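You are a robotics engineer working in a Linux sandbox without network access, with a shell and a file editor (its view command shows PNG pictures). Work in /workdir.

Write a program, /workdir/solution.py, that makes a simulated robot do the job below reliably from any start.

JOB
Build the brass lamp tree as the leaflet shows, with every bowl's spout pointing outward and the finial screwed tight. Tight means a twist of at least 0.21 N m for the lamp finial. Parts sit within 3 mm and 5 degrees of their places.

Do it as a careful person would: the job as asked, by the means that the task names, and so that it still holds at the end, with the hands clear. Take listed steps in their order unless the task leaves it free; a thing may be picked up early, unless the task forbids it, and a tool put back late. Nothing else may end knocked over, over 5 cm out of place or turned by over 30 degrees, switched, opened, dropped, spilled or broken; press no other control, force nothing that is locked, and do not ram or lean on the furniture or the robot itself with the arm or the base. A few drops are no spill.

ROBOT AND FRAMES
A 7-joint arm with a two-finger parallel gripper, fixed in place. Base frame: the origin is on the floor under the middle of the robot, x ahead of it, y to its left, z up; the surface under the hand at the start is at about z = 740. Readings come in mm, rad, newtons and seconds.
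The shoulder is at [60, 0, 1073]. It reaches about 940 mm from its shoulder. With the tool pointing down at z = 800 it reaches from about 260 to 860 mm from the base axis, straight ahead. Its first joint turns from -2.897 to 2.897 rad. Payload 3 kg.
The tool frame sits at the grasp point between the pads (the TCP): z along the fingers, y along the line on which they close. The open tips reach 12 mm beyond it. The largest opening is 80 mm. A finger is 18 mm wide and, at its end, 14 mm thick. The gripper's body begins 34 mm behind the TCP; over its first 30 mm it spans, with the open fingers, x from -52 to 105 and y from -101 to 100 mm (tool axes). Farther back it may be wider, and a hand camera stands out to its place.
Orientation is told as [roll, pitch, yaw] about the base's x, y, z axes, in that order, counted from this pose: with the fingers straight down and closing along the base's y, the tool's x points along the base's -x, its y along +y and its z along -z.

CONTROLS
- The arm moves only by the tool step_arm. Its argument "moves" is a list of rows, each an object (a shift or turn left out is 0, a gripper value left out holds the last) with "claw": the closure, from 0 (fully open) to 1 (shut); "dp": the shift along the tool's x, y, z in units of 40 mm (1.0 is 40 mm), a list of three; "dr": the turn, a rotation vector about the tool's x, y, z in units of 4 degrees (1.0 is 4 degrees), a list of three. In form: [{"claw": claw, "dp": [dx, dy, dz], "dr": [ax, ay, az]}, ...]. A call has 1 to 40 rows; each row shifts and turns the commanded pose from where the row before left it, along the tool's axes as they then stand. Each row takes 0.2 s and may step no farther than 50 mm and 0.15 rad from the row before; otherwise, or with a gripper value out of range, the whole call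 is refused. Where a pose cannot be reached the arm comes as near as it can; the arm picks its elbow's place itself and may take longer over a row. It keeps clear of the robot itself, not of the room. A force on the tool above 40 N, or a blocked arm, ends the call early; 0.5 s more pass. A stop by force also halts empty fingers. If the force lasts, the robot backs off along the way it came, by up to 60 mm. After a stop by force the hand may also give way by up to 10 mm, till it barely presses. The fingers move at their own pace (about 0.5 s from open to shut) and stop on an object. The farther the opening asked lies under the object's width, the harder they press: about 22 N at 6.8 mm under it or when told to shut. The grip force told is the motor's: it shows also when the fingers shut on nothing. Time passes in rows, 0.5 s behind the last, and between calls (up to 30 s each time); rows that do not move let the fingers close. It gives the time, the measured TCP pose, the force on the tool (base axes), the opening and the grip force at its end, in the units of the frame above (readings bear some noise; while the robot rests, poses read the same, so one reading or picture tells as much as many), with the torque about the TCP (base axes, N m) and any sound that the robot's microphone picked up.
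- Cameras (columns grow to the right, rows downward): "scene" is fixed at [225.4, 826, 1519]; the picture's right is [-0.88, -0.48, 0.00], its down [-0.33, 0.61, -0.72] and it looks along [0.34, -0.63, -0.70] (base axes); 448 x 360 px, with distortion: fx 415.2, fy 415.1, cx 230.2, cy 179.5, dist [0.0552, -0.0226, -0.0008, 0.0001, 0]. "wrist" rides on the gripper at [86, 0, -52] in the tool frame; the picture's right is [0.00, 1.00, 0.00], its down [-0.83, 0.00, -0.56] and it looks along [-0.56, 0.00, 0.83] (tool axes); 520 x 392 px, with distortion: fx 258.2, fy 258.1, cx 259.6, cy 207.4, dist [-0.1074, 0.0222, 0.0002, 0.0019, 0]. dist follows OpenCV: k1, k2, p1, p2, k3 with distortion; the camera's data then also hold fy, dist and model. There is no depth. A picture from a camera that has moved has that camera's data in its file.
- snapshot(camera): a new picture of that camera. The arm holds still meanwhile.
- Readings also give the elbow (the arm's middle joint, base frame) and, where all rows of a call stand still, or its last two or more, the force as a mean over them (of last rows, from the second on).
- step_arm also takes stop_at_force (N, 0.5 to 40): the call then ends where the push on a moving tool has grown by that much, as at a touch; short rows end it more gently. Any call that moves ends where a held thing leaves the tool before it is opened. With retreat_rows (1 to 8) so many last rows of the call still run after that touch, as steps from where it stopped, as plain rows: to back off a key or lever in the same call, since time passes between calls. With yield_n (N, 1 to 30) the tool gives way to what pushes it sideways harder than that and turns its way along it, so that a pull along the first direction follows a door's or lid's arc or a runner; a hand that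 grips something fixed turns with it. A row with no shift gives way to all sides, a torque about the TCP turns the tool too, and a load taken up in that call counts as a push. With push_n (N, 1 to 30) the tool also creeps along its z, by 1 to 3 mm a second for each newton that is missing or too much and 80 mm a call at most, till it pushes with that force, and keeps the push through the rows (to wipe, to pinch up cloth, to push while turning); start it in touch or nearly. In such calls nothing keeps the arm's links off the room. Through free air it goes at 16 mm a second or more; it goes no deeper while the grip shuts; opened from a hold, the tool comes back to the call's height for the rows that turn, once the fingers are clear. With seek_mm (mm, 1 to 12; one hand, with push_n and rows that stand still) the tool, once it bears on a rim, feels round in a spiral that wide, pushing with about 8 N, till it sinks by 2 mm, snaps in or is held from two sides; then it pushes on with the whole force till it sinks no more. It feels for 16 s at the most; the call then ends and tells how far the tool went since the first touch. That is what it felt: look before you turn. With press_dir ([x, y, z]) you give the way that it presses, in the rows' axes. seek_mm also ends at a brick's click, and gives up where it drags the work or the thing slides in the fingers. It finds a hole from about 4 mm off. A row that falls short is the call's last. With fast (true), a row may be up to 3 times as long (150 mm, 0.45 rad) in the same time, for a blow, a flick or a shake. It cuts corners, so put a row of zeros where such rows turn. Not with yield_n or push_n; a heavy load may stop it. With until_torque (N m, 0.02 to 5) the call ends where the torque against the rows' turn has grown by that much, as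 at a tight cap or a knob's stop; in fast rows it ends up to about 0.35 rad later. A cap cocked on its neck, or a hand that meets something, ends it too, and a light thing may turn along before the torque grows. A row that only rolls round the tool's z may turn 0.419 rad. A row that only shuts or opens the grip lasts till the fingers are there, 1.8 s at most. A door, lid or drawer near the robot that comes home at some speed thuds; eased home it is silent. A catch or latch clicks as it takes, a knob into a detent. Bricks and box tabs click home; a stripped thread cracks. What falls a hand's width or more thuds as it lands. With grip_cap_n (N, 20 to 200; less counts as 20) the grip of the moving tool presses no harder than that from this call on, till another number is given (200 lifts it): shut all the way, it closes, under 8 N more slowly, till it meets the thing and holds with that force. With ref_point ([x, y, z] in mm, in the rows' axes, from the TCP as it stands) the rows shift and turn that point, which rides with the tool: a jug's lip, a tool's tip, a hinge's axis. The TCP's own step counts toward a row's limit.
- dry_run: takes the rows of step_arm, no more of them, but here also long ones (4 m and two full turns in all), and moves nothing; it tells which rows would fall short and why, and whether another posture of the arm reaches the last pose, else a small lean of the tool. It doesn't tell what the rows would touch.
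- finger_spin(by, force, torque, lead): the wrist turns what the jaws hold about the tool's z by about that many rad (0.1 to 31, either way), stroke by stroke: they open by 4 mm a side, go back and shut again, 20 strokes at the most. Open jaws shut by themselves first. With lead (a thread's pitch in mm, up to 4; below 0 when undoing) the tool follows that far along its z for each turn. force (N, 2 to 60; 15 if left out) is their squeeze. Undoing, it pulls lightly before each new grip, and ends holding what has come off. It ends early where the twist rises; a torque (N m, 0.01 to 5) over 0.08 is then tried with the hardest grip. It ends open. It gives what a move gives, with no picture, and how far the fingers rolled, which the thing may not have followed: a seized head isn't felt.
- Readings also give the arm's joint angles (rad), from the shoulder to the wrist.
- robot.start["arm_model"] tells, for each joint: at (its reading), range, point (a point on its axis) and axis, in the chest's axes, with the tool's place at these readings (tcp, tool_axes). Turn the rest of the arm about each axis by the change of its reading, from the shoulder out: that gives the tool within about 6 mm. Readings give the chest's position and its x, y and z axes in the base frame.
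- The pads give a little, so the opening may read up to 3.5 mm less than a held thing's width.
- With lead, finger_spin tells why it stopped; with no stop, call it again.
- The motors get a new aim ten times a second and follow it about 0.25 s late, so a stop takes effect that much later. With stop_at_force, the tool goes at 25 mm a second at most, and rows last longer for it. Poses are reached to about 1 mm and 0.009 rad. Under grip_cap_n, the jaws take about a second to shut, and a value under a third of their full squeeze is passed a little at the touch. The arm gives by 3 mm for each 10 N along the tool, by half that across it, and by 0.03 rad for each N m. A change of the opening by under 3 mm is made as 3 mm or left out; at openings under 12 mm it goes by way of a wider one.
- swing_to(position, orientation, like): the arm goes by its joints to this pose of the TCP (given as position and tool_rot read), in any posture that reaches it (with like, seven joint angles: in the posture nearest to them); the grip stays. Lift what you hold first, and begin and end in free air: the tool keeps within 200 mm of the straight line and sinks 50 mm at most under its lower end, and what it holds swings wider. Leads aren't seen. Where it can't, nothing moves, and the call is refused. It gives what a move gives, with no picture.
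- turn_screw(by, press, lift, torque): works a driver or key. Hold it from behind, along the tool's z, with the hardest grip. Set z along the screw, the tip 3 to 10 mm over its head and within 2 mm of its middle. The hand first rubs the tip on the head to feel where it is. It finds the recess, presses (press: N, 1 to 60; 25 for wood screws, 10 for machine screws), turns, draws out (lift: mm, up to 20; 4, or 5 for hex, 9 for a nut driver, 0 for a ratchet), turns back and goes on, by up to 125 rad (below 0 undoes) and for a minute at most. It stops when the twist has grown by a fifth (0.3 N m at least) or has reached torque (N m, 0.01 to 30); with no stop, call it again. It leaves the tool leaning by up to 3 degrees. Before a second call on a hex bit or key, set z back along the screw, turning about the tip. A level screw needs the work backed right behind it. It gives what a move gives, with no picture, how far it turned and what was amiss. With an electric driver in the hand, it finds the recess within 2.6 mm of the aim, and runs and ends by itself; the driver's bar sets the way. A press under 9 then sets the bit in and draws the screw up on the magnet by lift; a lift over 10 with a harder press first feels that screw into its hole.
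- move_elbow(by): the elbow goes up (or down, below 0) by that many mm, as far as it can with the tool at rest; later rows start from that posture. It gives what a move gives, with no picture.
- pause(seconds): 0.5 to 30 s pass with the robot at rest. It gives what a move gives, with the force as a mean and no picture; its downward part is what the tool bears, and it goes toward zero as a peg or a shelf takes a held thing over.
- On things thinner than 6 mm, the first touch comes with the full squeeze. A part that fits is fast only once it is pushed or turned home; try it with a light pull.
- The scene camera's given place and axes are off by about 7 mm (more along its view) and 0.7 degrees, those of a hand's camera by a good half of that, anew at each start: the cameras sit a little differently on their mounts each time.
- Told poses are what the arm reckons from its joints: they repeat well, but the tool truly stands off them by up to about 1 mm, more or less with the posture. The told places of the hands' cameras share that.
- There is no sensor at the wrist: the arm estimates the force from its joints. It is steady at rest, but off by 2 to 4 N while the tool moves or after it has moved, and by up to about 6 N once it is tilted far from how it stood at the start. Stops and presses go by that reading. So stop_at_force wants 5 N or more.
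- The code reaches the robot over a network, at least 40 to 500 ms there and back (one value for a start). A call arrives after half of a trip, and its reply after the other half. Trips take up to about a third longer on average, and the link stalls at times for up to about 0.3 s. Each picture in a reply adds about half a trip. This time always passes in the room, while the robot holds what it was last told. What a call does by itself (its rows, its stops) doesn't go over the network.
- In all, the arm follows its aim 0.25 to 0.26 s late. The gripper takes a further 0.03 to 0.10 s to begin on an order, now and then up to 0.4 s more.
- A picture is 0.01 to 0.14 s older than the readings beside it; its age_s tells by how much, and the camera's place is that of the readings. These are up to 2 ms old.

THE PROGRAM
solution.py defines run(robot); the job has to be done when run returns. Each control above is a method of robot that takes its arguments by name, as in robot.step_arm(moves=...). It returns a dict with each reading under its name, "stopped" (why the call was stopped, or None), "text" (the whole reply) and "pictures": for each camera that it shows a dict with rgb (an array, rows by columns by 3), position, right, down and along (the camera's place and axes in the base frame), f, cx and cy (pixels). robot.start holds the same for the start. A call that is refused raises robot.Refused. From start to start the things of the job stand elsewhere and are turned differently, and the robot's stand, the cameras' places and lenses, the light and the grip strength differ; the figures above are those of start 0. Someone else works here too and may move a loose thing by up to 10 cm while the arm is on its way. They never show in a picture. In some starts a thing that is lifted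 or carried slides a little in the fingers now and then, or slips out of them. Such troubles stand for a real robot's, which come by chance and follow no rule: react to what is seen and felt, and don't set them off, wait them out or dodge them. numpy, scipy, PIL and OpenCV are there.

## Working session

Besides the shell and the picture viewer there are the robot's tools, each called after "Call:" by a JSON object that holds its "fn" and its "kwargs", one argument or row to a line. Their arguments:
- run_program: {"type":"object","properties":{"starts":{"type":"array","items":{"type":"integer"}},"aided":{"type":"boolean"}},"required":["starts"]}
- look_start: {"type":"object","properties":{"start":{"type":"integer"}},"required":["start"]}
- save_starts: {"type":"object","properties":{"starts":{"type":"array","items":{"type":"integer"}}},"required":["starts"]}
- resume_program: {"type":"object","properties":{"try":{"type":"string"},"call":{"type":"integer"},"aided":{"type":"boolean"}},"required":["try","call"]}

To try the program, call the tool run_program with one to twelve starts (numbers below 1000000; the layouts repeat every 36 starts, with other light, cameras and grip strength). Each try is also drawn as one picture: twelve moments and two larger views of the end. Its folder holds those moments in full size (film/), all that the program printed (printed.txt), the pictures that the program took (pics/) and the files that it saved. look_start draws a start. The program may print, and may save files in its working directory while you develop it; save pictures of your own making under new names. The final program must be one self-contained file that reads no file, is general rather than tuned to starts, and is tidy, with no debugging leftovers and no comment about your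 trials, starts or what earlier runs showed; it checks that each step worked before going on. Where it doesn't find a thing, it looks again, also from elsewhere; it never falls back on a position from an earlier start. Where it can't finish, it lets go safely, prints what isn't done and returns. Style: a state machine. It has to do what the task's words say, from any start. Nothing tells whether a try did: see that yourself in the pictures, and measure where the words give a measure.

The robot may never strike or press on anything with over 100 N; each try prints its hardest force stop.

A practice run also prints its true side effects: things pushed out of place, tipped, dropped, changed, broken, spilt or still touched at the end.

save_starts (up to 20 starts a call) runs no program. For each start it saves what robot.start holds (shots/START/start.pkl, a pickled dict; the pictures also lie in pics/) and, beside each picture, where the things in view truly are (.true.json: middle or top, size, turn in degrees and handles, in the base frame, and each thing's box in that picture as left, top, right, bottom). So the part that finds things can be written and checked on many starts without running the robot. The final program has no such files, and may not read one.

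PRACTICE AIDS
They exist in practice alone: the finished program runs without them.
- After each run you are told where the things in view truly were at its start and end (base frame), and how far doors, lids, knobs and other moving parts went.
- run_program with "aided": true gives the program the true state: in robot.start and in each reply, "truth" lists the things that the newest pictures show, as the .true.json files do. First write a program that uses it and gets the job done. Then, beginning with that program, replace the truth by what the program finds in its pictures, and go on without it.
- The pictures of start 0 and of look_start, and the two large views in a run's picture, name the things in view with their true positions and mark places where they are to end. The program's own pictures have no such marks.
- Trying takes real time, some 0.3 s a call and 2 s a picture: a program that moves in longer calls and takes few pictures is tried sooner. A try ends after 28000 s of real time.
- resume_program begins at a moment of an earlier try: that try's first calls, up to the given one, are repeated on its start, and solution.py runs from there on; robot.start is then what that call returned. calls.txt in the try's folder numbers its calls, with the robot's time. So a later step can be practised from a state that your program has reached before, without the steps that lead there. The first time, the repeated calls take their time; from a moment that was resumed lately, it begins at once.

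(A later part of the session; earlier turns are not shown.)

```bash
cd /workdir; cat src/75_planner.py src/70_travel.py
```

```text
# --------------------------------------------------------------------------
# Choosing a grasp that works both where a part lies and where it is to go.
# --------------------------------------------------------------------------
MOST_LEAN = 72 * DEG


class Move(typing.NamedTuple):
    cost: float
    part: Part
    hold: Grasp
    places: list


def suited(holds, places):
    """The holds with which the hand comes from above at one of the places."""
    upward = np.array([place.frame[2, :3] for place in places])
    return [hold for hold in holds if (upward @ hold.tool[:3, 2]).min() < -np.cos(MOST_LEAN)]


class Planner:
    DETOUR = 4.0    # the cost of setting a part down to take it anew

    def __init__(self, pilot):
        self.pilot, self.scene = pilot, pilot.scene
        self.used = []      # the tool poses of the grasps so far

    def access(self, part, frames, holds, built, rise=APPROACH, wanted=True):
        """What it costs to bring the hand to a part and away again: a table by its frames and the holds."""
        frames = np.asarray(frames)
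        tools = frames[:, None] @ np.array([hold.tool for hold in holds])
        widths = np.broadcast_to([hold.width for hold in holds], tools.shape[:2])
        usable = wanted & (-tools[..., 2, 2] > np.cos(MOST_LEAN)) & (np.abs(tools[..., 2, 1]) < np.sin(25 * DEG))
        cost = np.where(usable, 1 + tools[..., 2, 2] + 6 * tools[..., 2, 1] ** 2, np.inf)
        obstacles, lamp = self.scene.obstacles([part], built), self.scene.lamp([other for other in built if other is not part])
        ways = self.pilot.way_out(tools, built) * rise
        for width in np.unique(widths[usable]):
            boxes, rows = hand_boxes(width + FINGER_ROOM), np.nonzero(usable & (widths == width))
            paths = sweep(tools[rows], ways[rows])
            extra = crowding(obstacles, paths, boxes)
            alive = np.isfinite(extra)
            if alive.any():
                extra[alive] += self.pilot.rising(paths[alive, -1], boxes, lamp, obstacles)
            if alive.any() and part is not self.pilot.held:
                past_part = np.linalg.inv(frames)[rows[0][alive], None] @ paths[alive, :4]
                extra[alive] += 0.3 * crowding([part.kind.alone], past_part, boxes)
            cost[rows] += extra
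        rows = np.nonzero(np.isfinite(cost))
        if len(rows[0]):
            cost[rows] += self.pilot.postures(tools[rows], obstacles, ways[rows])[1]
        return cost

    def placing(self, part, places, holds, built):
        """The same for places. Where the rod is in the hand's way, a part is let go early and slides down the rest.
        Gives the costs, and how far it slides."""
        entry, own = places[0].entry, np.array([[place.cost] for place in places])
        cost = np.full((len(places), len(holds)), np.inf)
        slides = np.zeros(cost.shape)
        for slide in [0, *np.arange(6, entry - 35, 6)]:
            frames = [shifted(place.frame, slide * EZ) for place in places]
            higher = self.access(part, frames, holds, built, max(APPROACH, entry - slide + 10), np.isinf(cost)) + own + slide / 8
            slides[higher < cost] = slide
            cost = np.minimum(cost, higher)
            if cost.min() < 1 + slide / 8:
                break
        return cost, slides

    def targets(self, kind, built):
        """A kind's seats. A bowl may also go into its ring askew, to be turned there."""
        seats = self.scene.seats(kind, built)
        askew = [seat._replace(frame=seat.frame @ spin(angle * DEG), cost=2.5) for seat in seats for angle in (-45, 45)]
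        return seats + askew if isinstance(kind, Bowl) else seats

    def disfavour(self, part, holds):
        """What speaks against holds: their own cost, and that the like has been tried on the same spot."""
        tools = part.frame @ np.array([hold.tool for hold in holds])
        cost = np.array([hold.cost for hold in holds], float)
        for used in self.used:
            near = np.linalg.norm(tools[:, :3, 3] - used[:3, 3], axis=1) < 10
            cost += near & ((tools[:, :3, :3] * used[:3, :3]).sum((1, 2)) > 1 + 2 * np.cos(22 * DEG))
        return cost

    def takeable(self, part, holds, built, places=None, most=40):
        """The best holds on a part, with their costs. Those that can't suit the places are left out."""
        holds = suited(holds, places) if places else holds
        if not holds:
            return [], np.zeros(0)
        cost = self.access(part, [part.frame], holds, built)[0] + self.disfavour(part, holds)
        best = [k for k in np.argsort(cost) if np.isfinite(cost[k])]
        best = best[:most // 2] + best[most // 2::len(best) // most * 2 + 1]
        return [holds[k] for k in best], cost[best]

    def any_holds(self, part):
        """The best holds with which a part can be lifted at all, with their costs."""
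        holds, cost = self.takeable(part, part.kind.holds, self.scene.built, most=12)
        if holds and cost[0] < 3 or isinstance(part.kind, Cross):
            return holds, cost
        return self.takeable(part, holds + part.kind.pinches(part.frame), self.scene.built, most=12)

    def direct(self, part, places, built, holds=None):
        """The best move of a part to one of the places, or None."""
        holds, taking = self.takeable(part, holds or part.kind.holds, built, places)
        if holds:
            cost = taking + self.placing(part, places, holds, built)[0].min(0)
            if np.isfinite(cost.min()):
                return Move(cost.min(), part, holds[cost.argmin()], places)
        return None

    def table_places(self, part, spot, frame):
        """Ways to set a part down on a spot: much as it lies at 'frame', or more upright."""
        kind = part.kind
        lying, roll = min(kind.tilts, key=lambda rest: abs(rest - tilt(frame))), -heading(-frame[2, :2])
        return [Place(kind.resting(spot, side * DEG, rest, roll if rest else 0))
                for rest in kind.tilts[kind.tilts <= lying] for side in range(0, 360, 20)]

    def aside(self, part, later):
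        """The best move to a free spot from where the part can be mounted once the parts 'later' are on the lamp."""
        if part.upturned:
            return self.flip(part)
        holds, taking = self.any_holds(part)
        targets, moves = self.targets(part.kind, later), []
        for spot in self.scene.free_spots(part, self.pilot.joints.shoulder) if holds else []:
            places = self.table_places(part, spot, part.frame)
            there = taking + self.placing(part, places, holds, self.scene.built)[0]
            onward = self.onward(part, places, np.isfinite(there.min(1)), targets, later)
            cost = self.DETOUR + there + onward[:, None]
            if np.isfinite(cost.min()):
                moves.append(Move(cost.min(), part, holds[cost.min(0).argmin()],
                                  [place._replace(cost=extra) for place, extra in zip(places, onward)]))
            if moves and (len(moves) == 3 or moves[-1].cost < self.DETOUR + 5):
                break
        return min(moves, key=lambda move: move.cost, default=None)

    def onward(self, part, places, wanted, targets, later):
        """For each place on the table, what it will cost to mount the part from there."""
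        cost = np.full(len(places), np.inf)
        for lying in {round(tilt(place.frame), 2) for place, ok in zip(places, wanted) if ok}:
            rows = [k for k, place in enumerate(places) if wanted[k] and round(tilt(place.frame), 2) == lying]
            up = places[rows[0]].frame[2, :3]
            holds = [hold for hold in suited(suited(part.kind.holds, targets), [places[rows[0]]]) if abs(up @ hold.tool[:3, 1]) < 0.1]
            holds = sorted(holds, key=lambda hold: hold.cost + up @ hold.tool[:3, 2])[:60]
            taking = self.access(part, [places[k].frame for k in rows], holds, later) + [hold.cost for hold in holds]
            best = [k for k in np.argsort(taking.min(0))[:24] if np.isfinite(taking[:, k].min())]
            if best:
                cost[rows] = (taking[:, best] + self.placing(part, targets, [holds[k] for k in best], later)[0].min(0)).min(1)
        return cost

    def flip(self, part):
        """A move that stands an upturned bowl on its edge, from where it rolls onto its side."""
        for spot in self.scene.free_spots(part, self.pilot.joints.shoulder):
            places = [Place(part.kind.resting(spot + 2 * EZ, side * DEG, lying * DEG, roll * DEG),
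                            cost=(lying - 85) / 10 + ((roll - 180) / 70) ** 2)
                      for side in range(0, 360, 30) for lying in (85, 92, 99) for roll in range(75, 286, 15)]
            move = self.direct(part, places, self.scene.built, part.kind.peg_holds)
            if move:
                return move._replace(cost=move.cost + 2 * self.DETOUR)
        return None

    def adjusting(self, part):
        """A move that brings a part of the lamp to its seat without lifting it off, or None."""
        seat = self.scene.seat_of(part)
        holds, taking = self.takeable(part, part.kind.holds, self.scene.built)
        if holds:
            frames = [between(part.frame, seat.frame, share) for share in (0.33, 0.67, 1)]
            tools, joints = np.array([hold.tool for hold in holds]), self.pilot.joints
            angles, reached = joints.inverse(seat.frame @ tools, joints.inverse(part.frame @ tools)[0], 20)
            turning = np.where(reached, 4 * joints.strain(angles), np.inf)
            cost = taking + turning + self.access(part, frames, holds, self.scene.built).max(0)
            if np.isfinite(cost.min()):
                return Move(cost.min(), part, holds[cost.argmin()], [seat])
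        return None

    def making_room(self, part):
        """A move that takes a neighbour out of the way of a part, or None."""
        near = [other for other in self.scene.loose if other is not part and np.linalg.norm(other.middle - part.middle) < 200]
        for other in sorted(near, key=lambda other: np.linalg.norm(other.middle - part.middle))[:3]:
            self.scene.loose.remove(other)
            helps = self.flip(part) if part.upturned else self.any_holds(part)[0]
            self.scene.loose.append(other)
            move = helps and self.aside(other, self.scene.lamp_before(other.kind))
            if move:
                return move
        return None

    def next_move(self, part):
        """The best move that brings a part onto the lamp or nearer to that, or None."""
        move = None if part.upturned else self.direct(part, self.targets(part.kind, self.scene.built), self.scene.built)
        if move and move.cost < self.DETOUR + 4:
            return move
        moves = filter(None, [move, self.aside(part, self.scene.built)])
        return min(moves, key=lambda move: move.cost, default=None) or self.making_room(part)

    def clearing(self, part):
        """A move that takes a part away from where the growing lamp would hem it in, or None if there is no need."""
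        if np.linalg.norm((part.middle - self.scene.foot.middle)[:2]) > 260:
            return None
        later = self.scene.lamp_before(part.kind)
        awkward = part.upturned or self.scene.under_lamp(part.middle)
        stay = None if awkward else self.direct(part, self.targets(part.kind, later), later)
        if stay and stay.cost < self.DETOUR + 3:
            return None
        move = self.aside(part, later)
        if stay:
            return move if move and move.cost < stay.cost + 1 else None
        return move or self.making_room(part)


# --------------------------------------------------------------------------
# Getting the hand from place to place.
# --------------------------------------------------------------------------
APPROACH = 45.0     # the hand comes and goes straight over this distance
FINGER_ROOM = 5.0   # the least by which the fingers open beyond a part's width


class Trouble(Exception):
    """A step did not go as planned."""


class Unreachable(Trouble):
    """There is no way to a pose; the arm has not moved."""


def up_the_pads(tools):
    """The direction nearest to straight up that runs along the pads."""
    across = tools[..., :3, 1]
    return unit(EZ - across * across[..., 2:])


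class Pilot:
    SWING_ROOM = 18.0   # swings keep this much more distance
    CRUISE = 125.0      # and this height over the table

    def __init__(self, arm, scene):
        self.arm, self.scene, self.joints = arm, scene, arm.joints
        self.held = None    # the part in the fingers, and its pose in the tool frame
        self.grip = np.eye(4)

    def way_out(self, tools, built):
        """The direction in which the hand leaves a grasp: upward, but straight back from under the parts on the lamp."""
        under = self.scene.under_lamp(tools[..., :3, 3]) & bool(built)
        return np.where(under[..., None], -tools[..., :3, 2], up_the_pads(tools))

    def side_step(self, tools):
        """A level shift away from the lamp."""
        return 70 * unit((tools - self.scene.foot.frame)[..., :3, 3] * [1, 1, 0])

    def rising(self, tools, boxes, lamp, obstacles):
        """What it costs to rise past the lamp from some poses: straight up, or else after a side step."""
        cost = 0.3 * crowding(lamp, sweep(tools, 200 * EZ, 12), boxes)
        blocked = np.flatnonzero(np.isinf(cost) & self.scene.under_lamp(tools[:, :3, 3], 60))
        if len(blocked):
            steps = sweep(tools[blocked], self.side_step(tools[blocked]), 12)
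            cost[blocked] = 4 + 0.3 * crowding(obstacles, np.concatenate([steps, sweep(steps[:, -1], 200 * EZ, 12)], 1), boxes)
        return cost

    def postures(self, tools, obstacles, shift=None):
        """Joint angles for tool poses (at the end of a straight shift, if given) and what they cost."""
        angles, reached = self.joints.inverse(tools)
        cost = self.joints.strain(angles) + link_crowding(obstacles, self.joints, angles)
        if shift is not None:
            first = angles
            angles, also = self.joints.inverse(sweep(tools, shift, 1e4)[:, -1], first, 14)
            reached &= also & (np.abs(angles - first).max(1) < 0.35 + np.linalg.norm(shift, axis=-1) / 200)
            cost = np.maximum(cost, self.joints.strain(angles) + link_crowding(obstacles, self.joints, angles))
        return angles, np.where(reached, cost, np.inf)

    def path_is_clear(self, tools, angles=None, extra=0.0):
        obstacles = self.scene.obstacles(without=[self.held])
        cost = crowding(obstacles, tools[None], hand_boxes(self.arm.width), extra)[0]
        if self.held and np.isfinite(cost):
            cost += crowding(obstacles, (tools @ self.grip)[None], self.held.kind.boxes, extra)[0]
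        if angles is not None:
            cost += link_crowding(obstacles, self.joints, angles, extra / 2).max()
        return np.isfinite(cost)

    def joint_path(self, start, end):
        angles = np.linspace(start, end, int(np.abs(end - start).max() / 0.035) + 3)
        return self.joints.forward(angles)[0], angles

    def swing_is_clear(self, start, end):
        return self.path_is_clear(*self.joint_path(start, end), self.SWING_ROOM)

    def raised(self, tool, angles, height):
        """The corners of a way up from a tool pose to a height, and the posture at its end. Where need be,
        the way slants, or begins with a side step."""
        rise = height - tool[2, 3]
        if rise < 10:
            return [tool], angles
        inward = heading(self.joints.shoulder - tool[:3, 3])
        starts = [[tool]] + ([[tool, shifted(tool, self.side_step(tool))]] if self.scene.built else [])
        slants = [(0, 0), (0.4, 0), (0.8, 0), (0.4, 180), *itertools.product((0.4, 0.8), (45, -45, 90, -90, 135, -135))]
        for (slant, side), start in itertools.product(slants, starts):
            corners = start + [shifted(start[-1], rise * (EZ + slant * level(inward + side * DEG)))]
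            path = np.vstack([sweep([a], (b - a)[:3, 3], 12)[0, 1:] for a, b in zip(corners, corners[1:])])
            over, reached = self.joints.inverse(corners[1:], [angles] * len(start), 20)
            if reached.all() and np.abs(over - angles).max() < 0.35 + rise / 200 and self.path_is_clear(path, None, -1):
                return corners, over[-1]
        return None

    def travel(self, goal, angles):
        """Up, across by the joints, and down again, no higher than the things in the way demand."""
        lowest = max(min(self.arm.tool[2, 3], goal[2, 3]), self.scene.table + self.CRUISE)
        for by_middle, height in itertools.product((False, True), np.arange(lowest, lowest + 401, 50)):
            start = self.raised(self.arm.aim, self.arm.angles, height)
            end = start and self.raised(goal, angles, height)
            if not end:
                continue
            stops = [start[1], end[1]]
            if by_middle:
                stops.insert(1, np.array([(start[1][0] + end[1][0]) / 2, -0.15, 0, 2.0, 0, 1.2, (start[1][6] + end[1][6]) / 2]))
            if all(self.swing_is_clear(a, b) for a, b in zip(stops, stops[1:])):
                for corner in start[0][1:]:
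                    self.go(corner, step=35, rest=0)
                for stop in stops[1:-1]:
                    self.swing(self.joints.forward(stop[None])[0][0], stop)
                self.swing(end[0][-1], end[1])
                for corner in end[0][-2::-1]:
                    self.go(corner, step=20)
                return
        raise Unreachable('there is no free way for the arm')

    def swing(self, goal, angles, depth=0):
        """Swings by the joints, in shorter stretches where the tool would stray far from the straight line."""
        tools, stops = self.joint_path(self.arm.angles, angles)
        spots = tools[:, :3, 3]
        stray = np.linalg.norm(spots - np.linspace(spots[0], spots[-1], len(spots)), axis=1).max()
        if stray < 150 and spots[:, 2].min() > min(spots[0, 2], spots[-1, 2]) - 35:
            try:
                if not self.arm.swing(goal, angles):
                    raise Trouble('the arm was stopped on its way')
                return
            except self.arm.robot.Refused:
                pass
        if depth >= 3:
            raise Trouble('the arm refuses the way')
        half = len(stops) // 2
        self.swing(tools[half], stops[half], depth + 1)
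        self.swing(goal, angles, depth + 1)

    def go(self, goal, **options):
        if not self.arm.line(goal, **options):
            raise Trouble('the arm was stopped on its way')

    def goes_straight(self, goal):
        """Whether the straight way to a pose is free and within reach."""
        tools = np.array([between(self.arm.aim, goal, share) for share in np.linspace(0, 1, 12)])
        return self.joints.inverse(tools[-1:], [self.arm.angles], 20)[1][0] and self.path_is_clear(tools[1:], None, 2)

    def reach(self, goal, angles):
        """Goes straight if the goal is near, the way free and the posture alike, else travels."""
        distance, angle = gap(self.arm.aim, goal)
        if distance < 160 and angle < 50 * DEG and np.abs(angles - self.arm.angles).max() < 1.0 and self.goes_straight(goal):
            self.go(goal, step=25)
        else:
            self.travel(goal, angles)

    def reach_pose(self, goal):
        angles, cost = self.postures([goal], self.scene.obstacles([self.held]))
        if np.isinf(cost[0]):
            raise Unreachable('a pose is out of reach')
        self.reach(goal, angles[0])

    def dropped(self):
        return self.arm.width < 2

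    def rise(self):
        """Lifts the hand straight up over the lamp's height, or as far as nothing known is in the way."""
        if self.scene.built and self.scene.under_lamp(self.arm.aim[:3, 3], 60):
            return
        fixed, boxes = self.scene.lamp() + self.scene.furniture, hand_boxes(self.arm.width)
        path = sweep([self.arm.aim], EZ * max(self.scene.table + ROD_TOP + 80 - self.arm.aim[2, 3], 0), 10)[0]
        free = np.isfinite(crowding(fixed, path[:, None], boxes, -2)) & self.joints.inverse(path)[1]
        self.arm.line(path[np.argmin(np.r_[True, True, free[2:], False]) - 1], step=15)

    def set_down(self, taken):
        """Lowers the held part until it touches: on a free spot if it can, with the hand leaning as it did at 'taken'."""
        shoulder, boxes = self.joints.shoulder, hand_boxes(self.arm.width + 12)

        def lowest(spot, axes):
            corners = np.vstack([cuboid(*box) for box in boxes]) @ axes.T
            return pose([*spot[:2], self.scene.table + 2.5 - corners[:, 2].min()], axes)

        for spot, swerve in itertools.product(self.scene.free_spots(self.held, shoulder), (0, 60, -60, 120, -120, 180)):
            about = heading(spot - shoulder) - heading(taken[:3, 3] - shoulder) + swerve * DEG
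            path = sweep([lowest(spot, turn(EZ * about) @ taken[:3, :3])], 70 * EZ)
            if np.isfinite(crowding(self.scene.obstacles([self.held]), path, boxes)[0]):
                with contextlib.suppress(Unreachable):
                    self.reach_pose(path[0, -1])
                    break
        self.arm.line(lowest(self.arm.aim[:3, 3], self.arm.aim[:3, :3]), step=3, stop_at_force=7)

    def opening(self, tool, width, part):
        """The widest opening, round a part of some width, that leaves the hand room on its way from and to a pose."""
        obstacles = self.scene.obstacles([part])
        path = sweep([tool], self.way_out(tool, self.scene.built) * APPROACH)

        def cost(room):
            boxes = hand_boxes(width + room)
            return (crowding(obstacles, path, boxes) + self.rising(path[:, -1], boxes, obstacles, obstacles))[0] - room / 25

        return min(width + min((FINGER_ROOM, 8, 12, 16), key=cost), WIDEST)

    def view_of(self, target, distances, slopes, unlike=(), without=(), sides=np.arange(0, 360, 20) * DEG, slope_cost=0.25):
        """Takes a picture of a point from a free, near place, from another side than the views 'unlike'.
        Distances and slopes (degrees down) are in the order of liking."""
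        choices = list(itertools.product(enumerate(distances), enumerate(slopes), sides))
        tools = np.array([looking(target, distance, side, slope * DEG) for (_, distance), (_, slope), side in choices])
        cost = np.array([0.5 * a + slope_cost * b for (a, _), (b, _), _ in choices])
        eyes = (tools @ CAMERA_IN_TOOL)[:, :3, 3]
        for view in unlike:
            apart = np.arccos(np.clip(unit(eyes - target) @ unit(view.camera[:3, 3] - target), -1, 1))
            cost += 6 * np.maximum(1 - apart / (40 * DEG), 0)
        for obstacle in self.scene.lamp([part for part in self.scene.built if part not in without]):
            if self.scene.foot not in without or obstacle is not self.scene.foot.made:
                cost += 2.5 * hidden_share(obstacle.points[::3], eyes, target)
        obstacles = self.scene.obstacles()
        cost += 0.3 * crowding(obstacles, tools[:, None], hand_boxes(self.arm.width), self.SWING_ROOM + 2)
        best = np.argsort(cost)[:120]
        angles, strain = self.postures(tools[best], obstacles)
        cost = cost[best] + strain + 0.25 * np.abs(angles - self.arm.angles).max(1)
        for choice in np.argsort(cost)[:4]:
            if np.isfinite(cost[choice]):
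                try:
                    self.reach(tools[best[choice]], angles[choice])
                    return self.arm.look()
                except Unreachable:
                    continue
        raise Unreachable('there is no place to look from')

    def views_of(self, count, target, distances, slopes, without):
        """Pictures of a point from several sides."""
        views = []
        for _ in range(count):
            views.append(self.view_of(target, distances, slopes, views, without))
        return views


def looking(target, distance, side, slope):
    """The tool pose whose camera looks at a point from the heading 'side', down by 'slope'."""
    tool = hand((0, 0, 0), side, slope - 55.8 * DEG)
    camera = tool @ CAMERA_IN_TOOL
    return shifted(tool, target - camera[:3, 2] * distance - camera[:3, 3])


def hidden_share(points, eyes, target):
    """Roughly how much of a small thing at the target these points hide from each eye."""
    lines = unit(eyes - target)
    along = lines @ (points - target).T
    aside = np.sqrt(np.maximum(((points - target) ** 2).sum(1) - along ** 2, 0))
    return np.minimum(((along > 20) & (aside < 26)).sum(1) / 20, 1)
```

```bash
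cd /workdir/dev; W=170 ./lg 031 171 | grep -i "finial\|!!\|DROP" | head -30; head -c 1500 ../runs/031_start171/printed.txt; ls ../runs/031_start171 | head -30
```

```text
 217 c101 examine v33-34 cpu5 finial [777.3 51.0 760.4 y61.1 t108.4@-119] s0.47
 291 c136 choose v cpu7 finial [777.3 51.0 760.4 y61.1 t108.4@-119] cost 7.2 L38/0 w29 own 0.6 to table
 settle v43 finial d[-0.2 -0.2 0.1] r[ 0.2 -0.1 0. ] s0.39
 settle v46 finial d[ 0.7 -1.7 0.5] r[-0.3 0.9 1. ] s0.15
 367 c162 examine v47-48 cpu2 finial [356.2 90.3 759.9 y-156.0 t108.3@24] s0.66
 367 c169 choose v cpu10 finial [356.2 90.3 759.9 y-156.0 t108.3@24] cost 6.8 L43/0 w29 own 0.6 to table
 settle v49 finial d[-0.2 0.2 0.1] r[-0.1 0.3 -0.5] s0.57
 settle v52 finial d[1.2 0.7 0. ] r[-0. 0. -0.7] s0.23
 425 c190 examine v53-54 cpu2 finial [350.0 90.1 754.8 y-160.3 t90.8@20] s0.59
1343 c665 choose v cpu1 finial [350.0 90.1 754.8 y-160.3 t90.8@20] cost 1.9 L-25/0 w29 own 0.6 to lamp
 settle v137 finial d[-0.1 -0.4 -0.4] r[ 0.2 -0.6 -0.2] s0.71
 lamp v141 finial True [-0.2 -0.5 -6. ] t0.0 y0.0 s0.33
 lamp v143 finial False [-0.2 -0.5 -6. ] t0.0 y0.0 s0.17
1407 c692 check_finial v142-143 cpu2 
1425 c700 examine v144-145 cpu2 finial [807.9 226.8 761.1 y81.9 t109.2@-98] s0.46
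1961 c994 choose !! Trouble('there is no way to take the finial')
2046 c1032 examine v233-234 cpu2 finial [807.8 226.8 760.5 y81.8 t109.1@-98] s0.47
2057 c1046 choose !! Trouble('there is no way to take the finial')
2143 c1085 examine v248-249 cpu2 finial [807.7 226.9 760.6 y81.7 t108.8@-98] s0.46
2155 c1099 choose !! Trouble('there is no way to take the finial')
2248 c1138 examine v263-265 cpu3 finial [807.9 227.0 760.9 y81.6 t108.8@-98] s0.47
2260 c1156 choose !! Trouble('there is no way to take the finial')
2346 c1195 examine v279-280 cpu2 finial [807.7 227.0 760.6 y81.6 t108.7@-98] s0.47
2358 c1209 choose !! Trouble('there is no way to take the finial')
2445 c1248 examine v294-295 cpu2 finial [807.9 226.9 760.8 y81.8 t108.6@-98] s0.46
2457 c1262 choose !! Trouble('there is no way to take the finial')
2539 c1301 examine v309-310 cpu2 finial [807.6 227.0 760.5 y81.7 t108.7@-98] s0.46
2550 c1315 choose !! Trouble('there is no way to take the finial')
2646 c1354 examine v324-326 cpu3 finial [808.0 226.9 760.6 y81.6 t108.6@-98] s0.48
2657 c1372 choose !! Trouble('there is no way to take the finial')
Not finished: gave up getting on after "there is no way to take the finial".
Not mounted: 1 x finial
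The finial is not screwed tight.
clock 2776 {'survey': 13, 'examine': 52, 'pick': 20, 'adjust': 1, 'recover': 8}
calls.txt
film
film.png
log.txt
pics
printed.txt
solution.py
state_1039.pkl
state_1046.pkl
state_1092.pkl
state_1099.pkl
state_1149.pkl
state_1156.pkl
state_1202.pkl
state_1209.pkl
state_1255.pkl
state_1262.pkl
state_1308.pkl
state_1315.pkl
state_136.pkl
state_1365.pkl
state_1372.pkl
state_1418.pkl
state_1430.pkl
state_169.pkl
state_197.pkl
state_224.pkl
state_231.pkl
state_255.pkl
state_292.pkl
```

```bash
cd /workdir; cat src/65_scene.py src/60_room.py src/25_kinds.py
```

```text
# --------------------------------------------------------------------------
# What the program knows about the table and the things on it.
# --------------------------------------------------------------------------
LEAFLET_WIDTH, LEAFLET_LENGTH, LEAFLET_LEAN = 420.0, 297.0, 27 * DEG
LEAFLET_SHAPE = Shape([(cuboid((0, -0.5, 0), (1, -0.3, 0.25)) + [0, across, up]) * [1, LEAFLET_WIDTH, LEAFLET_LENGTH]
                       for across in np.arange(5) / 5 for up in np.arange(4) / 4])     # in tiles, as some may lie behind a camera


class Part:
    def __init__(self, kind, frame, support=0.0):
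        self.kind, self.frame, self.support = kind, frame, support
        self.made_for = self.made = None

    @property
    def middle(self):
        return apply(self.frame, self.kind.shape.middle * EZ)

    @property
    def drawn(self):
        return self.kind.shape, self.frame

    @property
    def upturned(self):
        return isinstance(self.kind, Bowl) and tilt(self.frame) > 130 * DEG

    def obstacle(self, least=1.5, easy=9.0):
        if self.made_for is None or self.made_for[0] is not self.frame or self.made_for[1] != least:
            self.made_for = self.frame, least
            self.made = Obstacle(apply(self.frame, self.kind.shape.skin()), least, easy)
        return self.made


class Place(typing.NamedTuple):
    frame: np.ndarray       # where a part is to be
    base: Part = None       # the foot or the cross that takes it; None on the table
    entry: float = 0.0      # how far above that the two meet
    cost: float = 0.0


class Scene:
    def __init__(self):
        self.table, self.outline = 740.0, np.zeros((0, 3))
        self.foot = self.leaflet = None
        self.clamped = False                      # whether the finial holds the crosses fast
        self.boards, self.loose, self.built = [], [], []
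        self.furniture, self.unknown = [], []     # obstacles that stay; those that haven't been looked at yet

    def furnish(self):
        """Makes the obstacles that stay where they are."""
        self.furniture = [Obstacle.solid(pose(EZ * self.table), (-2e3, -2e3, -100), (2e3, 2e3, 0), 1.8, 6, 5e3)]
        half = BOARD_SIDE / 2
        self.furniture += [Obstacle.solid(board, (-half, -half, -BOARD_THICKNESS), (half, half, 0), 1.8, 6)
                           for board in self.boards]
        if self.leaflet is not None:
            self.furniture.append(Obstacle.solid(self.leaflet, (0, -LEAFLET_WIDTH / 2, 0),
                                                 (150, LEAFLET_WIDTH / 2, LEAFLET_LENGTH), 7, 35, 12))

    def stand_foot(self, frame):
        """Takes the height of the table and the boards from a pose of the foot."""
        self.foot.frame, self.table = frame, frame[2, 3]
        self.boards = [shifted(board, EZ * (self.table + BOARD_THICKNESS - board[2, 3])) for board in self.boards]
        self.furnish()

    def move_lamp(self, frame):
        """Gives the foot another pose. The parts on it go along."""
        motion = frame @ inverse(self.foot.frame)
        for part in [self.foot, *self.built]:
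            part.frame = motion @ part.frame

    def turn_cross(self, cross, frame):
        """Gives a cross on the rod the heading of a pose. Its bowls go along."""
        vector = (heading(frame[:3, 0]) - heading(cross.frame[:3, 0])) * EZ
        for part in self.built:
            if part is cross or isinstance(part.kind, Bowl) and part.kind.cross is cross.kind:
                part.frame = turned(part.frame, vector, self.foot.frame[:3, 3])

    def all_of(self, kind):
        return [part for part in self.built + self.loose if part.kind is kind]

    def next_kind(self):
        """The kind whose turn it is, or None if all parts are on the lamp."""
        return next((kind for kind in KINDS if sum(part.kind is kind for part in self.built) < kind.count), None)

    def forget(self, part):
        for parts in self.built, self.loose:
            if part in parts:
                parts.remove(part)

    def lamp(self, built=None):
        if self.foot is None:
            return []
        return [part.obstacle(4.0, 16.0) for part in [self.foot, *(self.built if built is None else built)]]

    def obstacles(self, without=(), built=None):
        built = [part for part in (self.built if built is None else built) if part not in without]
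        return self.furniture + self.unknown + self.lamp(built) + [part.obstacle() for part in self.loose if part not in without]

    def drawn(self, without=()):
        """Shapes and poses of what may hide other things in a picture."""
        things = [part.drawn for part in [self.foot, *self.built, *self.loose] if part and part not in without]
        return things if self.leaflet is None else things + [(LEAFLET_SHAPE, self.leaflet)]

    def ground(self, spots, margin=0.0):
        """Height of the table or the board under some spots."""
        spots = np.asarray(spots, float)
        height = np.full(spots.shape[:-1], self.table)
        for board in self.boards:
            on_board = np.abs(apply(inverse(board), spots)[..., :2]).max(-1) < BOARD_SIDE / 2 + margin
            height = np.where(on_board, board[2, 3], height)
        return height

    def under_lamp(self, spots, margin=0.0):
        """Which spots lie lower than the wide cross, within the reach of its bowls."""
        offsets = spots - self.foot.frame[:3, 3]
        return (offsets[..., 2] < SHOULDER) & (np.linalg.norm(offsets[..., :2], axis=-1) < 150 + margin)

    def blocks(self, found):
        """Obstacles for things that have been sighted but not looked at yet."""
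        return [Obstacle.solid(pose([*spot[:2], self.ground(spot, 20)]), (-25, -25, 0), (25, 25, 50), 2, 10) for spot, _ in found]

    def bearing(self, spots, kind):
        """The least and the greatest height at which a part at these spots may have its lowest point."""
        reach = kind.shape.radius
        sunk = PEG if isinstance(kind, Bowl) else 0
        return np.maximum(self.ground(spots, -reach) - sunk, self.table), self.ground(spots, reach / 3)

    def seats(self, kind, built):
        """Where on the lamp a part may go, with the parts 'built' on it."""
        if isinstance(kind, Bowl):
            cross = next(part for part in built if part.kind is kind.cross)
            frames = [cross.frame @ spin(k * np.pi / 2) @ pose((cross.kind.span, 0, kind.seat)) for k in range(4)]
            return [Place(frame, cross, PEG) for frame in frames if all(gap(frame, part.frame)[0] > 20 for part in built)]
        turns = kind.hole_turn + np.arange(4) * np.pi / 2 if isinstance(kind, Cross) else np.arange(0, 360, 15) * DEG
        frames = [self.foot.frame @ pose(EZ * kind.seat) @ spin(angle) for angle in turns]
        if kind is STEM:
            frames += [frame @ pose(2 * kind.shape.middle) @ spin(np.pi, EX) for frame in frames]
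        return [Place(frame, self.foot, ROD_TOP - kind.seat) for frame in frames]

    def seat_of(self, part):
        """The seat that a part on the lamp is in."""
        seats = self.seats(part.kind, [other for other in self.built if other is not part])
        return min(seats, key=lambda seat: gap(seat.frame, part.frame)[0] + gap(seat.frame, part.frame)[1])

    def in_seat(self, part):
        """The pose that a part of the lamp has down in its seat, turned as it is."""
        return self.seat_of(part).frame @ spin(self.turn_of(part) if part.kind.symmetry else 0)

    def is_seated(self, part):
        """Whether a part of the lamp is down in its seat. The finial may be anywhere on its thread."""
        offset = (part.frame - self.seat_of(part).frame)[:3, 3]
        return np.linalg.norm(offset[:2]) < 6 and offset[2] < 3 and abs(part.frame[2, 2]) > np.cos(5 * DEG)

    def turn_of(self, part):
        """By how much a part of the lamp is turned against its seat."""
        return wrap(heading(part.frame[:3, 0]) - heading(self.seat_of(part).frame[:3, 0]))

    def lamp_before(self, kind):
        """The parts that will be on the lamp when a kind's turn comes."""
        built = []
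        for earlier in KINDS[:KINDS.index(kind)]:
            built += [Part(earlier, seat.frame) for seat in self.seats(earlier, built)[:earlier.count]]
        return built

    def free_spots(self, part, shoulder):
        """Some spots of the table with the most room round them, in easy reach."""
        reach, bearing = np.mgrid[330:660:20, -np.pi:np.pi:3 * DEG].reshape(2, -1)
        spots = np.c_[shoulder[0] + reach * np.cos(bearing), shoulder[1] + reach * np.sin(bearing), np.full(len(reach), self.table)]
        outline = self.outline[:, :2].astype(np.float32)
        rooms = [[cv2.pointPolygonTest(outline, spot.tolist(), True) - 25 for spot in spots[:, :2]]]
        rooms += [obstacle.from_block(spots) for obstacle in self.furniture[1:]]
        rooms += [np.linalg.norm((spots - other.middle)[:, :2], axis=1) - (160 if other is self.foot else other.kind.shape.radius)
                  for other in [self.foot, *self.loose] if other is not part]
        room = np.min(rooms, axis=0) - np.abs(part.kind.shape.points[:, :2]).max()
        worth = np.minimum(room, 80) - np.abs(reach - 470) / 12 - np.linalg.norm(spots - part.middle, axis=1) / 25
        chosen = []
        for k in np.argsort(-worth):
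            if room[k] > 8 and len(chosen) < 6 and all(np.linalg.norm(spots[k] - spot) > 70 for spot in chosen):
                chosen.append(spots[k])
        return chosen


# --------------------------------------------------------------------------
# Keeping clear of things. Moving bodies are boxes or balls, obstacles are points and solid blocks.
# --------------------------------------------------------------------------
HAND_BOXES = np.array([
    [(-21, -102, -62), (21, 102, -34)], [(-27, -102, -78), (27, 102, -62)], [(-32, -102, -107), (32, 102, -78)],
    [(-52, -17, -82), (-20, 17, -40)], [(20, -8, -98), (60, 8, -74)], [(58, -8, -88), (80, 8, -63)],
    [(74, -16, -85), (92, 16, -52)], [(88, -16, -76), (106, 16, -43)],
    [(-48, -48, -150), (48, 48, -107)], [(-32, -92, -148), (32, 92, -107)], [(-52, -52, -270), (52, 52, -150)]], float)
FINGER_BOXES = np.array([[(-9, 0, -7), (9, 14.5, 12)], [(-10, 7, -14), (10, 20, -6)],
                         [(-10.5, 11, -22), (10.5, 26, -14)], [(-10.5, 0, -34), (10.5, 26, -21)]], float)
LINK_RADIUS = 62.0
BOARD_SIDE, BOARD_THICKNESS = 280.0, 16.0


def hand_boxes(width):
    finger = FINGER_BOXES + EY * width / 2
    return np.vstack([HAND_BOXES, finger, np.sort(finger * [1, -1, 1], axis=1)])


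def into(frames, points):
    """Points of the base frame as each of many frames has them."""
    return (points - frames[:, None, :3, 3]) @ frames[:, :3, :3]


def box_distance(points, boxes):
    """From points to the nearest of some boxes; below 0 inside."""
    points = points.astype(np.float32)
    nearest = np.full(points.shape[:-1], 1e4, np.float32)
    for low, high in boxes.astype(np.float32):
        x, y, z = (np.maximum(low[k] - points[..., k], points[..., k] - high[k]) for k in range(3))
        outside = np.sqrt(np.maximum(x, 0) ** 2 + np.maximum(y, 0) ** 2 + np.maximum(z, 0) ** 2)
        nearest = np.minimum(nearest, outside + np.minimum(np.maximum(np.maximum(x, y), z), 0))
    return nearest


class Obstacle:
    CELL = 30.0

    def __init__(self, points, least, easy, block=None):
        """Nothing may come nearer than 'least'; from 'easy' on, the distance doesn't matter."""
        self.points, self.least, self.easy, self.block = points, least, easy, block
        cells, index = np.unique(np.floor(points / self.CELL), axis=0, return_inverse=True)
        self.clumps = [points[index.ravel() == k] for k in range(len(cells))]
        self.centres = np.array([clump.mean(0) for clump in self.clumps])
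        self.radii = np.array([np.linalg.norm(clump - clump.mean(0), axis=1).max() for clump in self.clumps])

    @classmethod
    def solid(cls, frame, low, high, least, easy, spacing=7.0):
        corners = cuboid(low, high)
        edges = [np.linspace(a, b, int(np.linalg.norm(b - a) / spacing) + 2)
                 for a, b in itertools.combinations(corners, 2) if (a != b).sum() == 1]
        return cls(apply(frame, np.vstack(edges)), least, easy, (inverse(frame), np.array([[low, high]], float)))

    def from_block(self, points):
        return box_distance(apply(self.block[0], points), self.block[1])

    def from_boxes(self, frames, boxes, enough):
        """Distance from boxes that ride with each of the frames, as far as it is under 'enough'."""
        distance = np.full(len(frames), float(enough))
        if self.block:
            corners = np.vstack([cuboid(*box) for box in boxes])
            placed = corners @ frames[:, :3, :3].transpose(0, 2, 1) + frames[:, None, :3, 3]
            distance = np.minimum(distance, self.from_block(placed).min(1))
        spots = frames[:, :3, 3]
        away = box_distance(self.centres, np.array([[spots.min(0), spots.max(0)]]))
        near = np.flatnonzero(away < np.linalg.norm(boxes, axis=2).max() + self.CELL + enough)
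        close = box_distance(into(frames, self.centres[near]), boxes) - self.radii[near] < distance[:, None]
        for clump, rows in zip(near, close.T):
            rows = np.flatnonzero(rows & (distance > 0))
            if len(rows):
                distance[rows] = np.minimum(distance[rows], box_distance(into(frames[rows], self.clumps[clump]), boxes).min(1))
        return distance

    def from_balls(self, centres):
        spaces = np.linalg.norm(centres[..., None, :] - self.centres, axis=-1) - self.radii
        distance = spaces.min(-1)
        return (np.minimum(distance, self.from_block(centres)) if self.block else distance).min(1) - LINK_RADIUS

    def cost(self, distance, extra):
        room = (distance - extra - self.least) / (self.easy - self.least)
        return np.where(room < 0, np.inf, np.maximum(1 - room, 0) ** 2)


def crowding(obstacles, paths, boxes, extra=0.0):
    """For each path of frames: 0 where the boxes stay well clear, more as they come near, infinite if too near."""
    total = np.zeros(len(paths))
    for obstacle in obstacles:
        alive = np.flatnonzero(np.isfinite(total))
        if len(alive):
            distance = obstacle.from_boxes(paths[alive].reshape(-1, 4, 4), boxes, obstacle.easy + extra)
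            total[alive] += obstacle.cost(distance.reshape(len(alive), -1).min(1), extra)
    return total


def link_crowding(obstacles, joints, angles, extra=0.0):
    """The same for the forearm and the wrist in some postures."""
    _, points, axes = joints.forward(angles)
    elbow, wrist = points[:, 3], points[:, 5]
    balls = [wrist + share * (elbow - wrist) for share in (0, 0.2, 0.4, 0.7, 1)]
    balls += [wrist + side * 45 * axes[:, 5] for side in (-1, 1)]
    return sum(obstacle.cost(obstacle.from_balls(np.stack(balls, 1)), extra) for obstacle in obstacles)


def sweep(frames, shift, spacing=16.0):
    """For each frame, the path along a straight shift (one for all, or one for each)."""
    shares = np.linspace(0, 1, int(np.linalg.norm(shift, axis=-1).max() / spacing) + 2)
    paths = np.repeat(np.asarray(frames)[:, None], len(shares), 1)
    paths[..., :3, 3] += shares[:, None] * shift[..., None, :]
    return paths


# --------------------------------------------------------------------------
# The kinds of part: how they can lie, and how the hand can hold them.
# --------------------------------------------------------------------------
TOOL_DOWN = np.diag([-1.0, 1.0, -1.0])


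def hand(position, side, lean=0.0):
    """A tool pose with the camera towards the heading 'side'. A lean above 0 lifts the camera's side."""
    return pose(position, turn(EZ * (side + np.pi)) @ turn(EY * lean) @ TOOL_DOWN)


class Grasp(typing.NamedTuple):
    tool: np.ndarray    # the tool's pose in the part's frame
    width: float        # of the part between the pads
    cost: float


def grasps(height, width, sides, leans, backs=(0,), cost=0.0):
    """Grasps across a part's axis. The tool may stand back, so that it holds nearer its tips."""
    return [Grasp(hand(EZ * height, side * DEG, lean * DEG) @ pose(-EZ * back), width, cost + back / 12)
            for side in sides for lean in leans for back in backs]


def pinch(shape, tool):
    """The grasp that the pads get on a shape from a tool pose. It costs the more, the more it relies on friction."""
    points = apply(inverse(tool), shape.skin(1.2))
    beyond = np.maximum(np.abs(points[:, 0]) - 8, np.abs(points[:, 2] - 2) - 8.5)
    between_pads, around = points[beyond < 0], points[beyond < 3]
    if not len(between_pads):
        return Grasp(tool, 0, np.inf)
    low, high = between_pads[:, 1].min(), between_pads[:, 1].max()
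    left, right = between_pads[between_pads[:, 1] < low + 0.4], between_pads[between_pads[:, 1] > high - 0.4]
    askew = np.linalg.norm(left[:, None, ::2] - right[:, ::2], axis=2).min() / (high - low + 1)
    slope = max(around[:, 1].max() - high, low - around[:, 1].min()) / 3
    return Grasp(tool @ pose(EY * (high + low) / 2), np.ceil((high - low) / 2 - 0.3) * 2, (askew / 0.2) ** 2 + (slope / 0.5) ** 2)


class Kind:
    def __init__(self, name, shape, holds, waist, tilts=(0,), symmetry=0, metal='brass', count=1, seat=0.0):
        """Waist: the height at which it is best held. Tilts: those it comes to rest at. Symmetry: so many equal
        turns about its axis, 0 if it is round. Seat: its height on the foot, or on the cross that carries it."""
        self.name, self.shape, self.holds, self.tilts = name, shape, holds, np.array(tilts) * DEG
        self.waist, self.symmetry, self.metal, self.count, self.seat = waist, symmetry, metal, count, seat
        self.boxes = np.array([[shape.points.min(0), shape.points.max(0)]])

    def lowest(self, frame):
        return apply(frame, self.shape.points)[:, 2].min()

    def resting(self, spot, side, lying, roll=0.0):
        """Its pose on a spot of a level surface, with its top tilted by 'lying' towards the heading 'side'."""
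        frame = spin(side) @ spin(lying, EY) @ spin(roll)
        middle = apply(frame, self.shape.middle * EZ)
        return shifted(frame, spot - [middle[0], middle[1], self.lowest(frame)])

    def rests(self):
        """All the ways it may rest at the origin, in coarse steps."""
        rolls = np.arange(0, 360, 20) * DEG / self.symmetry if self.symmetry else [0]
        return [self.resting(np.zeros(3), side * DEG, lying, roll) for lying in self.tilts
                for side in (range(0, 360, 20) if np.sin(lying) > 0.1 else [0]) for roll in rolls]

    def alone(self):
        """The part as an obstacle in its own frame."""
        return Obstacle(self.shape.skin(), 0.8, 4)

    def pinches(self, frame):
        """Grasps from above at any angle to its axis: good enough to take it out of a tight spot."""
        waist = apply(frame, EZ * self.waist)
        holds = [pinch(self.shape, inverse(frame) @ hand(waist, side * DEG, lean * DEG) @ spin(roll * DEG, EX) @ pose(-EZ * back))
                 for side in range(0, 360, 10) for lean in range(-25, 46, 10) for roll in range(-20, 21, 10) for back in (1, 4, 7)]
        return [hold._replace(cost=hold.cost + 2) for hold in holds if hold.cost < 2.5]

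    def turned_by(self, a, b):
        """How far two of its poses are turned against each other, its symmetry aside."""
        if not self.symmetry:
            return np.arccos(np.clip(a[:3, 2] @ b[:3, 2], -1, 1))
        return min(gap(a @ spin(2 * np.pi * k / self.symmetry), b)[1] for k in range(self.symmetry))


class Cross(Kind):
    def __init__(self, name, span, height, bends, hole_turn, seat):
        leans = (-25, -12, 0, 15, 30, 40, 45, 50, 55)
        holds = grasps(20, 28, range(45, 360, 90), leans) + grasps(height + 1, 26, range(0, 360, 15), leans, cost=1.2)
        super().__init__(name, cross_shape(span, height, bends, hole_turn), holds, height - 4, symmetry=4, seat=seat)
        self.span, self.hole_turn, reach = span, hole_turn, span + 9
        self.boxes = np.array([[(-reach, -9, 0), (reach, 9, RING_TOP)], [(-9, -reach, 0), (9, reach, RING_TOP)],
                               [(-13, -13, 0), (13, 13, height)]])


class Bowl(Kind):
    def __init__(self, metal, radii, spout, tipped, cross):
        shape, holds = BowlShape(radii, spout), []
        for side in range(0, 360, 10):
            upright, on_spout = pinch(shape, hand(EZ * 22, side * DEG)), min((wrap(side, 180) / 52) ** 4, 2.5)
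            holds += [Grasp(shifted(hold.tool, upright.tool[:3, 3]), hold.width, hold.cost + on_spout + (hold.tool[:2, 2] ** 2).sum())
                      for hold in grasps(0, upright.width, [side], range(-60, 61, 10), (0, 4))]
        super().__init__(metal + ' bowl', shape, holds, 22, (0, tipped, 88, 180), 1, metal, 4, RING_TOP - PEG)
        self.cross = cross
        self.peg_holds = [Grasp(hand(EZ * 3.5, side * DEG, lean * DEG) @ pose((-6 * np.sign(lean), 0, -9)), 8, 0)
                          for side in range(0, 360, 15) for lean in (-130, -125, -120, 140, 145, 150)]


FOOT = Kind('foot', FOOT_SHAPE, [], 0, symmetry=4)
WIDE = Cross('wide cross', 88, 26, (33.7, 61.6), 0, seat=SHOULDER)
BRASS = Bowl('brass', (8.4, 14.2, 18.5, 20.2, 20.7, 20.7), 8, 43, WIDE)
STEM = Kind('stem', stem_shape(), grasps(25, 32, range(0, 360, 15), range(-140, 141, 10), (0, 4)), 25, (0, 90), seat=116)
NARROW = Cross('narrow cross', 60, 24, (25.6, 41), np.pi / 4, seat=166)
COPPER = Bowl('copper', (7.9, 12.1, 15.1, 17.1, 17.4, 17.2), 7.1, 50, NARROW)
FINIAL = Kind('finial', finial_shape(), grasps(15, 29, range(0, 360, 15), range(-140, 141, 5), (0, 4, 7)),
              15, (0, 90, 110), seat=196)
THREAD_PITCH, FINIAL_TURNS = 1.0, 6
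FINIAL_HOME = FINIAL.seat - FINIAL_TURNS * THREAD_PITCH     # its height once it is screwed down
KINDS = (WIDE, BRASS, STEM, NARROW, COPPER, FINIAL)     # in the leaflet's order
```

```bash
cd /workdir/dev; W=190 ./lg 031 171 1335 1520; grep -n "" ../runs/031_start171/calls.txt | sed -n 664,702p | cut -c1-200
```

```text
 whole v136 d[0. 0. 0.] r[ 0. 0. -0.] s0.67
 lamp v136 brass bowl True [0. 0. 0.] t0.0 y0.6 x0.1 s0.59
 lamp v136 brass bowl True [0. 0. 0.] t0.0 y-0.3 x0.1 s0.57
 lamp v136 brass bowl True [0. 0. 0.] t0.0 y-0.0 x0.1 s0.66
 lamp v136 brass bowl True [0. 0. 0.] t0.0 y0.1 x0.1 s0.63
 lamp v136 copper bowl True [0. 0. 0.] t0.0 y0.5 x0.3 s0.56
 lamp v136 copper bowl True [0. 0. 0.] t0.0 y0.6 x0.3 s0.60
 lamp v136 copper bowl True [0. 0. 0.] t0.0 y-0.6 x0.3 s0.53
 lamp v136 copper bowl True [0. 0. 0.] t0.0 y-1.0 x0.3 s0.55
1343 c659 inspect v135-136 cpu5 
1343 c665 choose v cpu1 finial [350.0 90.1 754.8 y-160.3 t90.8@20] cost 1.9 L-25/0 w29 own 0.6 to lamp
 settle v137 finial d[-0.1 -0.4 -0.4] r[ 0.2 -0.6 -0.2] s0.71
 feel v138 d[-6. -1.6 -5.4] r[-0.4 0.4 0.9] s0.43
1368 c665 pick v137-138 cpu2 w 28.1 F40
1378 c678 carry v cpu0 [629.9 108.1 935.9 y-101.6 t0.0@0] L64/0 slide 0 cost 0.0
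 feel v139 d[ 0.3 0.4 -11.9] r[-4.7 2.2 0.2] s0.71
1380 c681 aim v139-139 cpu1 [629.9 108.1 935.9 y-101.6 t0.0@0]
1383 c683 carry v cpu0 [629.9 108.1 935.9 y-116.6 t0.0@0] L59/2 slide 0 cost 0.0
 feel v140 d[ 0. -0. -0.1] r[0. 0.1 0. ] s0.70
 base v140 narrow cross d[-0.5 -0.1 -0. ] r[-0. 0.1 -0.2] s0.66
 base v140 foot d[-0.5 -0.1 0. ] r[0. 0. 0.] s0.66
1385 c684 aim v140-140 cpu1 [629.4 108.0 935.9 y-116.6 t0.0@0]
1393 c686 lower v cpu0 short 0.5 F [0.3, -1.5, -1.3]
 heard : thud, thud
1397 c689 release v cpu0 
 lamp v141 finial True [-0.2 -0.5 -6. ] t0.0 y0.0 s0.33
1397 c691 check_lamp v141-141 cpu0 
1397 c692 choose v cpu0 
 whole v143 d[0. 0. 0.] r[ 0. 0. -0.] s0.56
 lamp v143 finial False [-0.2 -0.5 -6. ] t0.0 y0.0 s0.17
1407 c692 check_finial v142-143 cpu2 
1425 c700 examine v144-145 cpu2 finial [807.9 226.8 761.1 y81.9 t109.2@-98] s0.46
1425 c708 examine v cpu0 -
1425 c708 choose v cpu0 
 whole v147 d[ 0. -0. 0.] r[ 0. 0. -0.] s0.54
 lamp v147 brass bowl False [0. 0. 0.] t0.0 y0.6 x1.0 s0.10
 lamp v149 brass bowl False [0. 0. 0.] t0.0 y0.6 x1.0 s0.10
1458 c708 inspect v146-149 cpu9 
1478 c722 examine v150-152 cpu8 -
1496 c731 examine v153-155 cpu8 -
1496 c739 examine v cpu0 -
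END clock 2776.9 real 4812 pics 345 calls 1431
664:664 1343.7 s pause
665:665 1343.8 s snapshot
666:666 1350.8 s step_arm
667:667 1352.5 s swing_to
668:668 1355.1 s step_arm
669:669 1355.2 s snapshot
670:670 1356.5 s step_arm
671:671 1357.9 s step_arm
672:672 1359.3 s step_arm
673:673 1360.8 s step_arm
674:674 1362.2 s step_arm
675:675 1364.7 s step_arm
676:676 1366.1 s step_arm
677:677 1368.3 s step_arm
678:678 1368.4 s snapshot
679:679 1371.7 s step_arm
680:680 1376.6 s swing_to
681:681 1378.3 s step_arm
682:682 1380.4 s step_arm
683:683 1380.5 s snapshot
684:684 1383.3 s step_arm
685:685 1385.8 s step_arm
686:686 1385.9 s snapshot
687:687 1389.4 s step_arm
688:688 1390.8 s step_arm
689:689 1393.3 s step_arm
690:690 1394.8 s step_arm
691:691 1397.1 s step_arm
692:692 1397.2 s snapshot
693:693 1398.9 s step_arm
694:694 1400.4 s swing_to
695:695 1401.9 s swing_to
696:696 1403.7 s step_arm
697:697 1403.9 s snapshot
698:698 1406.1 s swing_to
699:699 1407.2 s pause
700:700 1407.4 s snapshot
701:701 1410.1 s step_arm
702:702 1412.9 s swing_to
```

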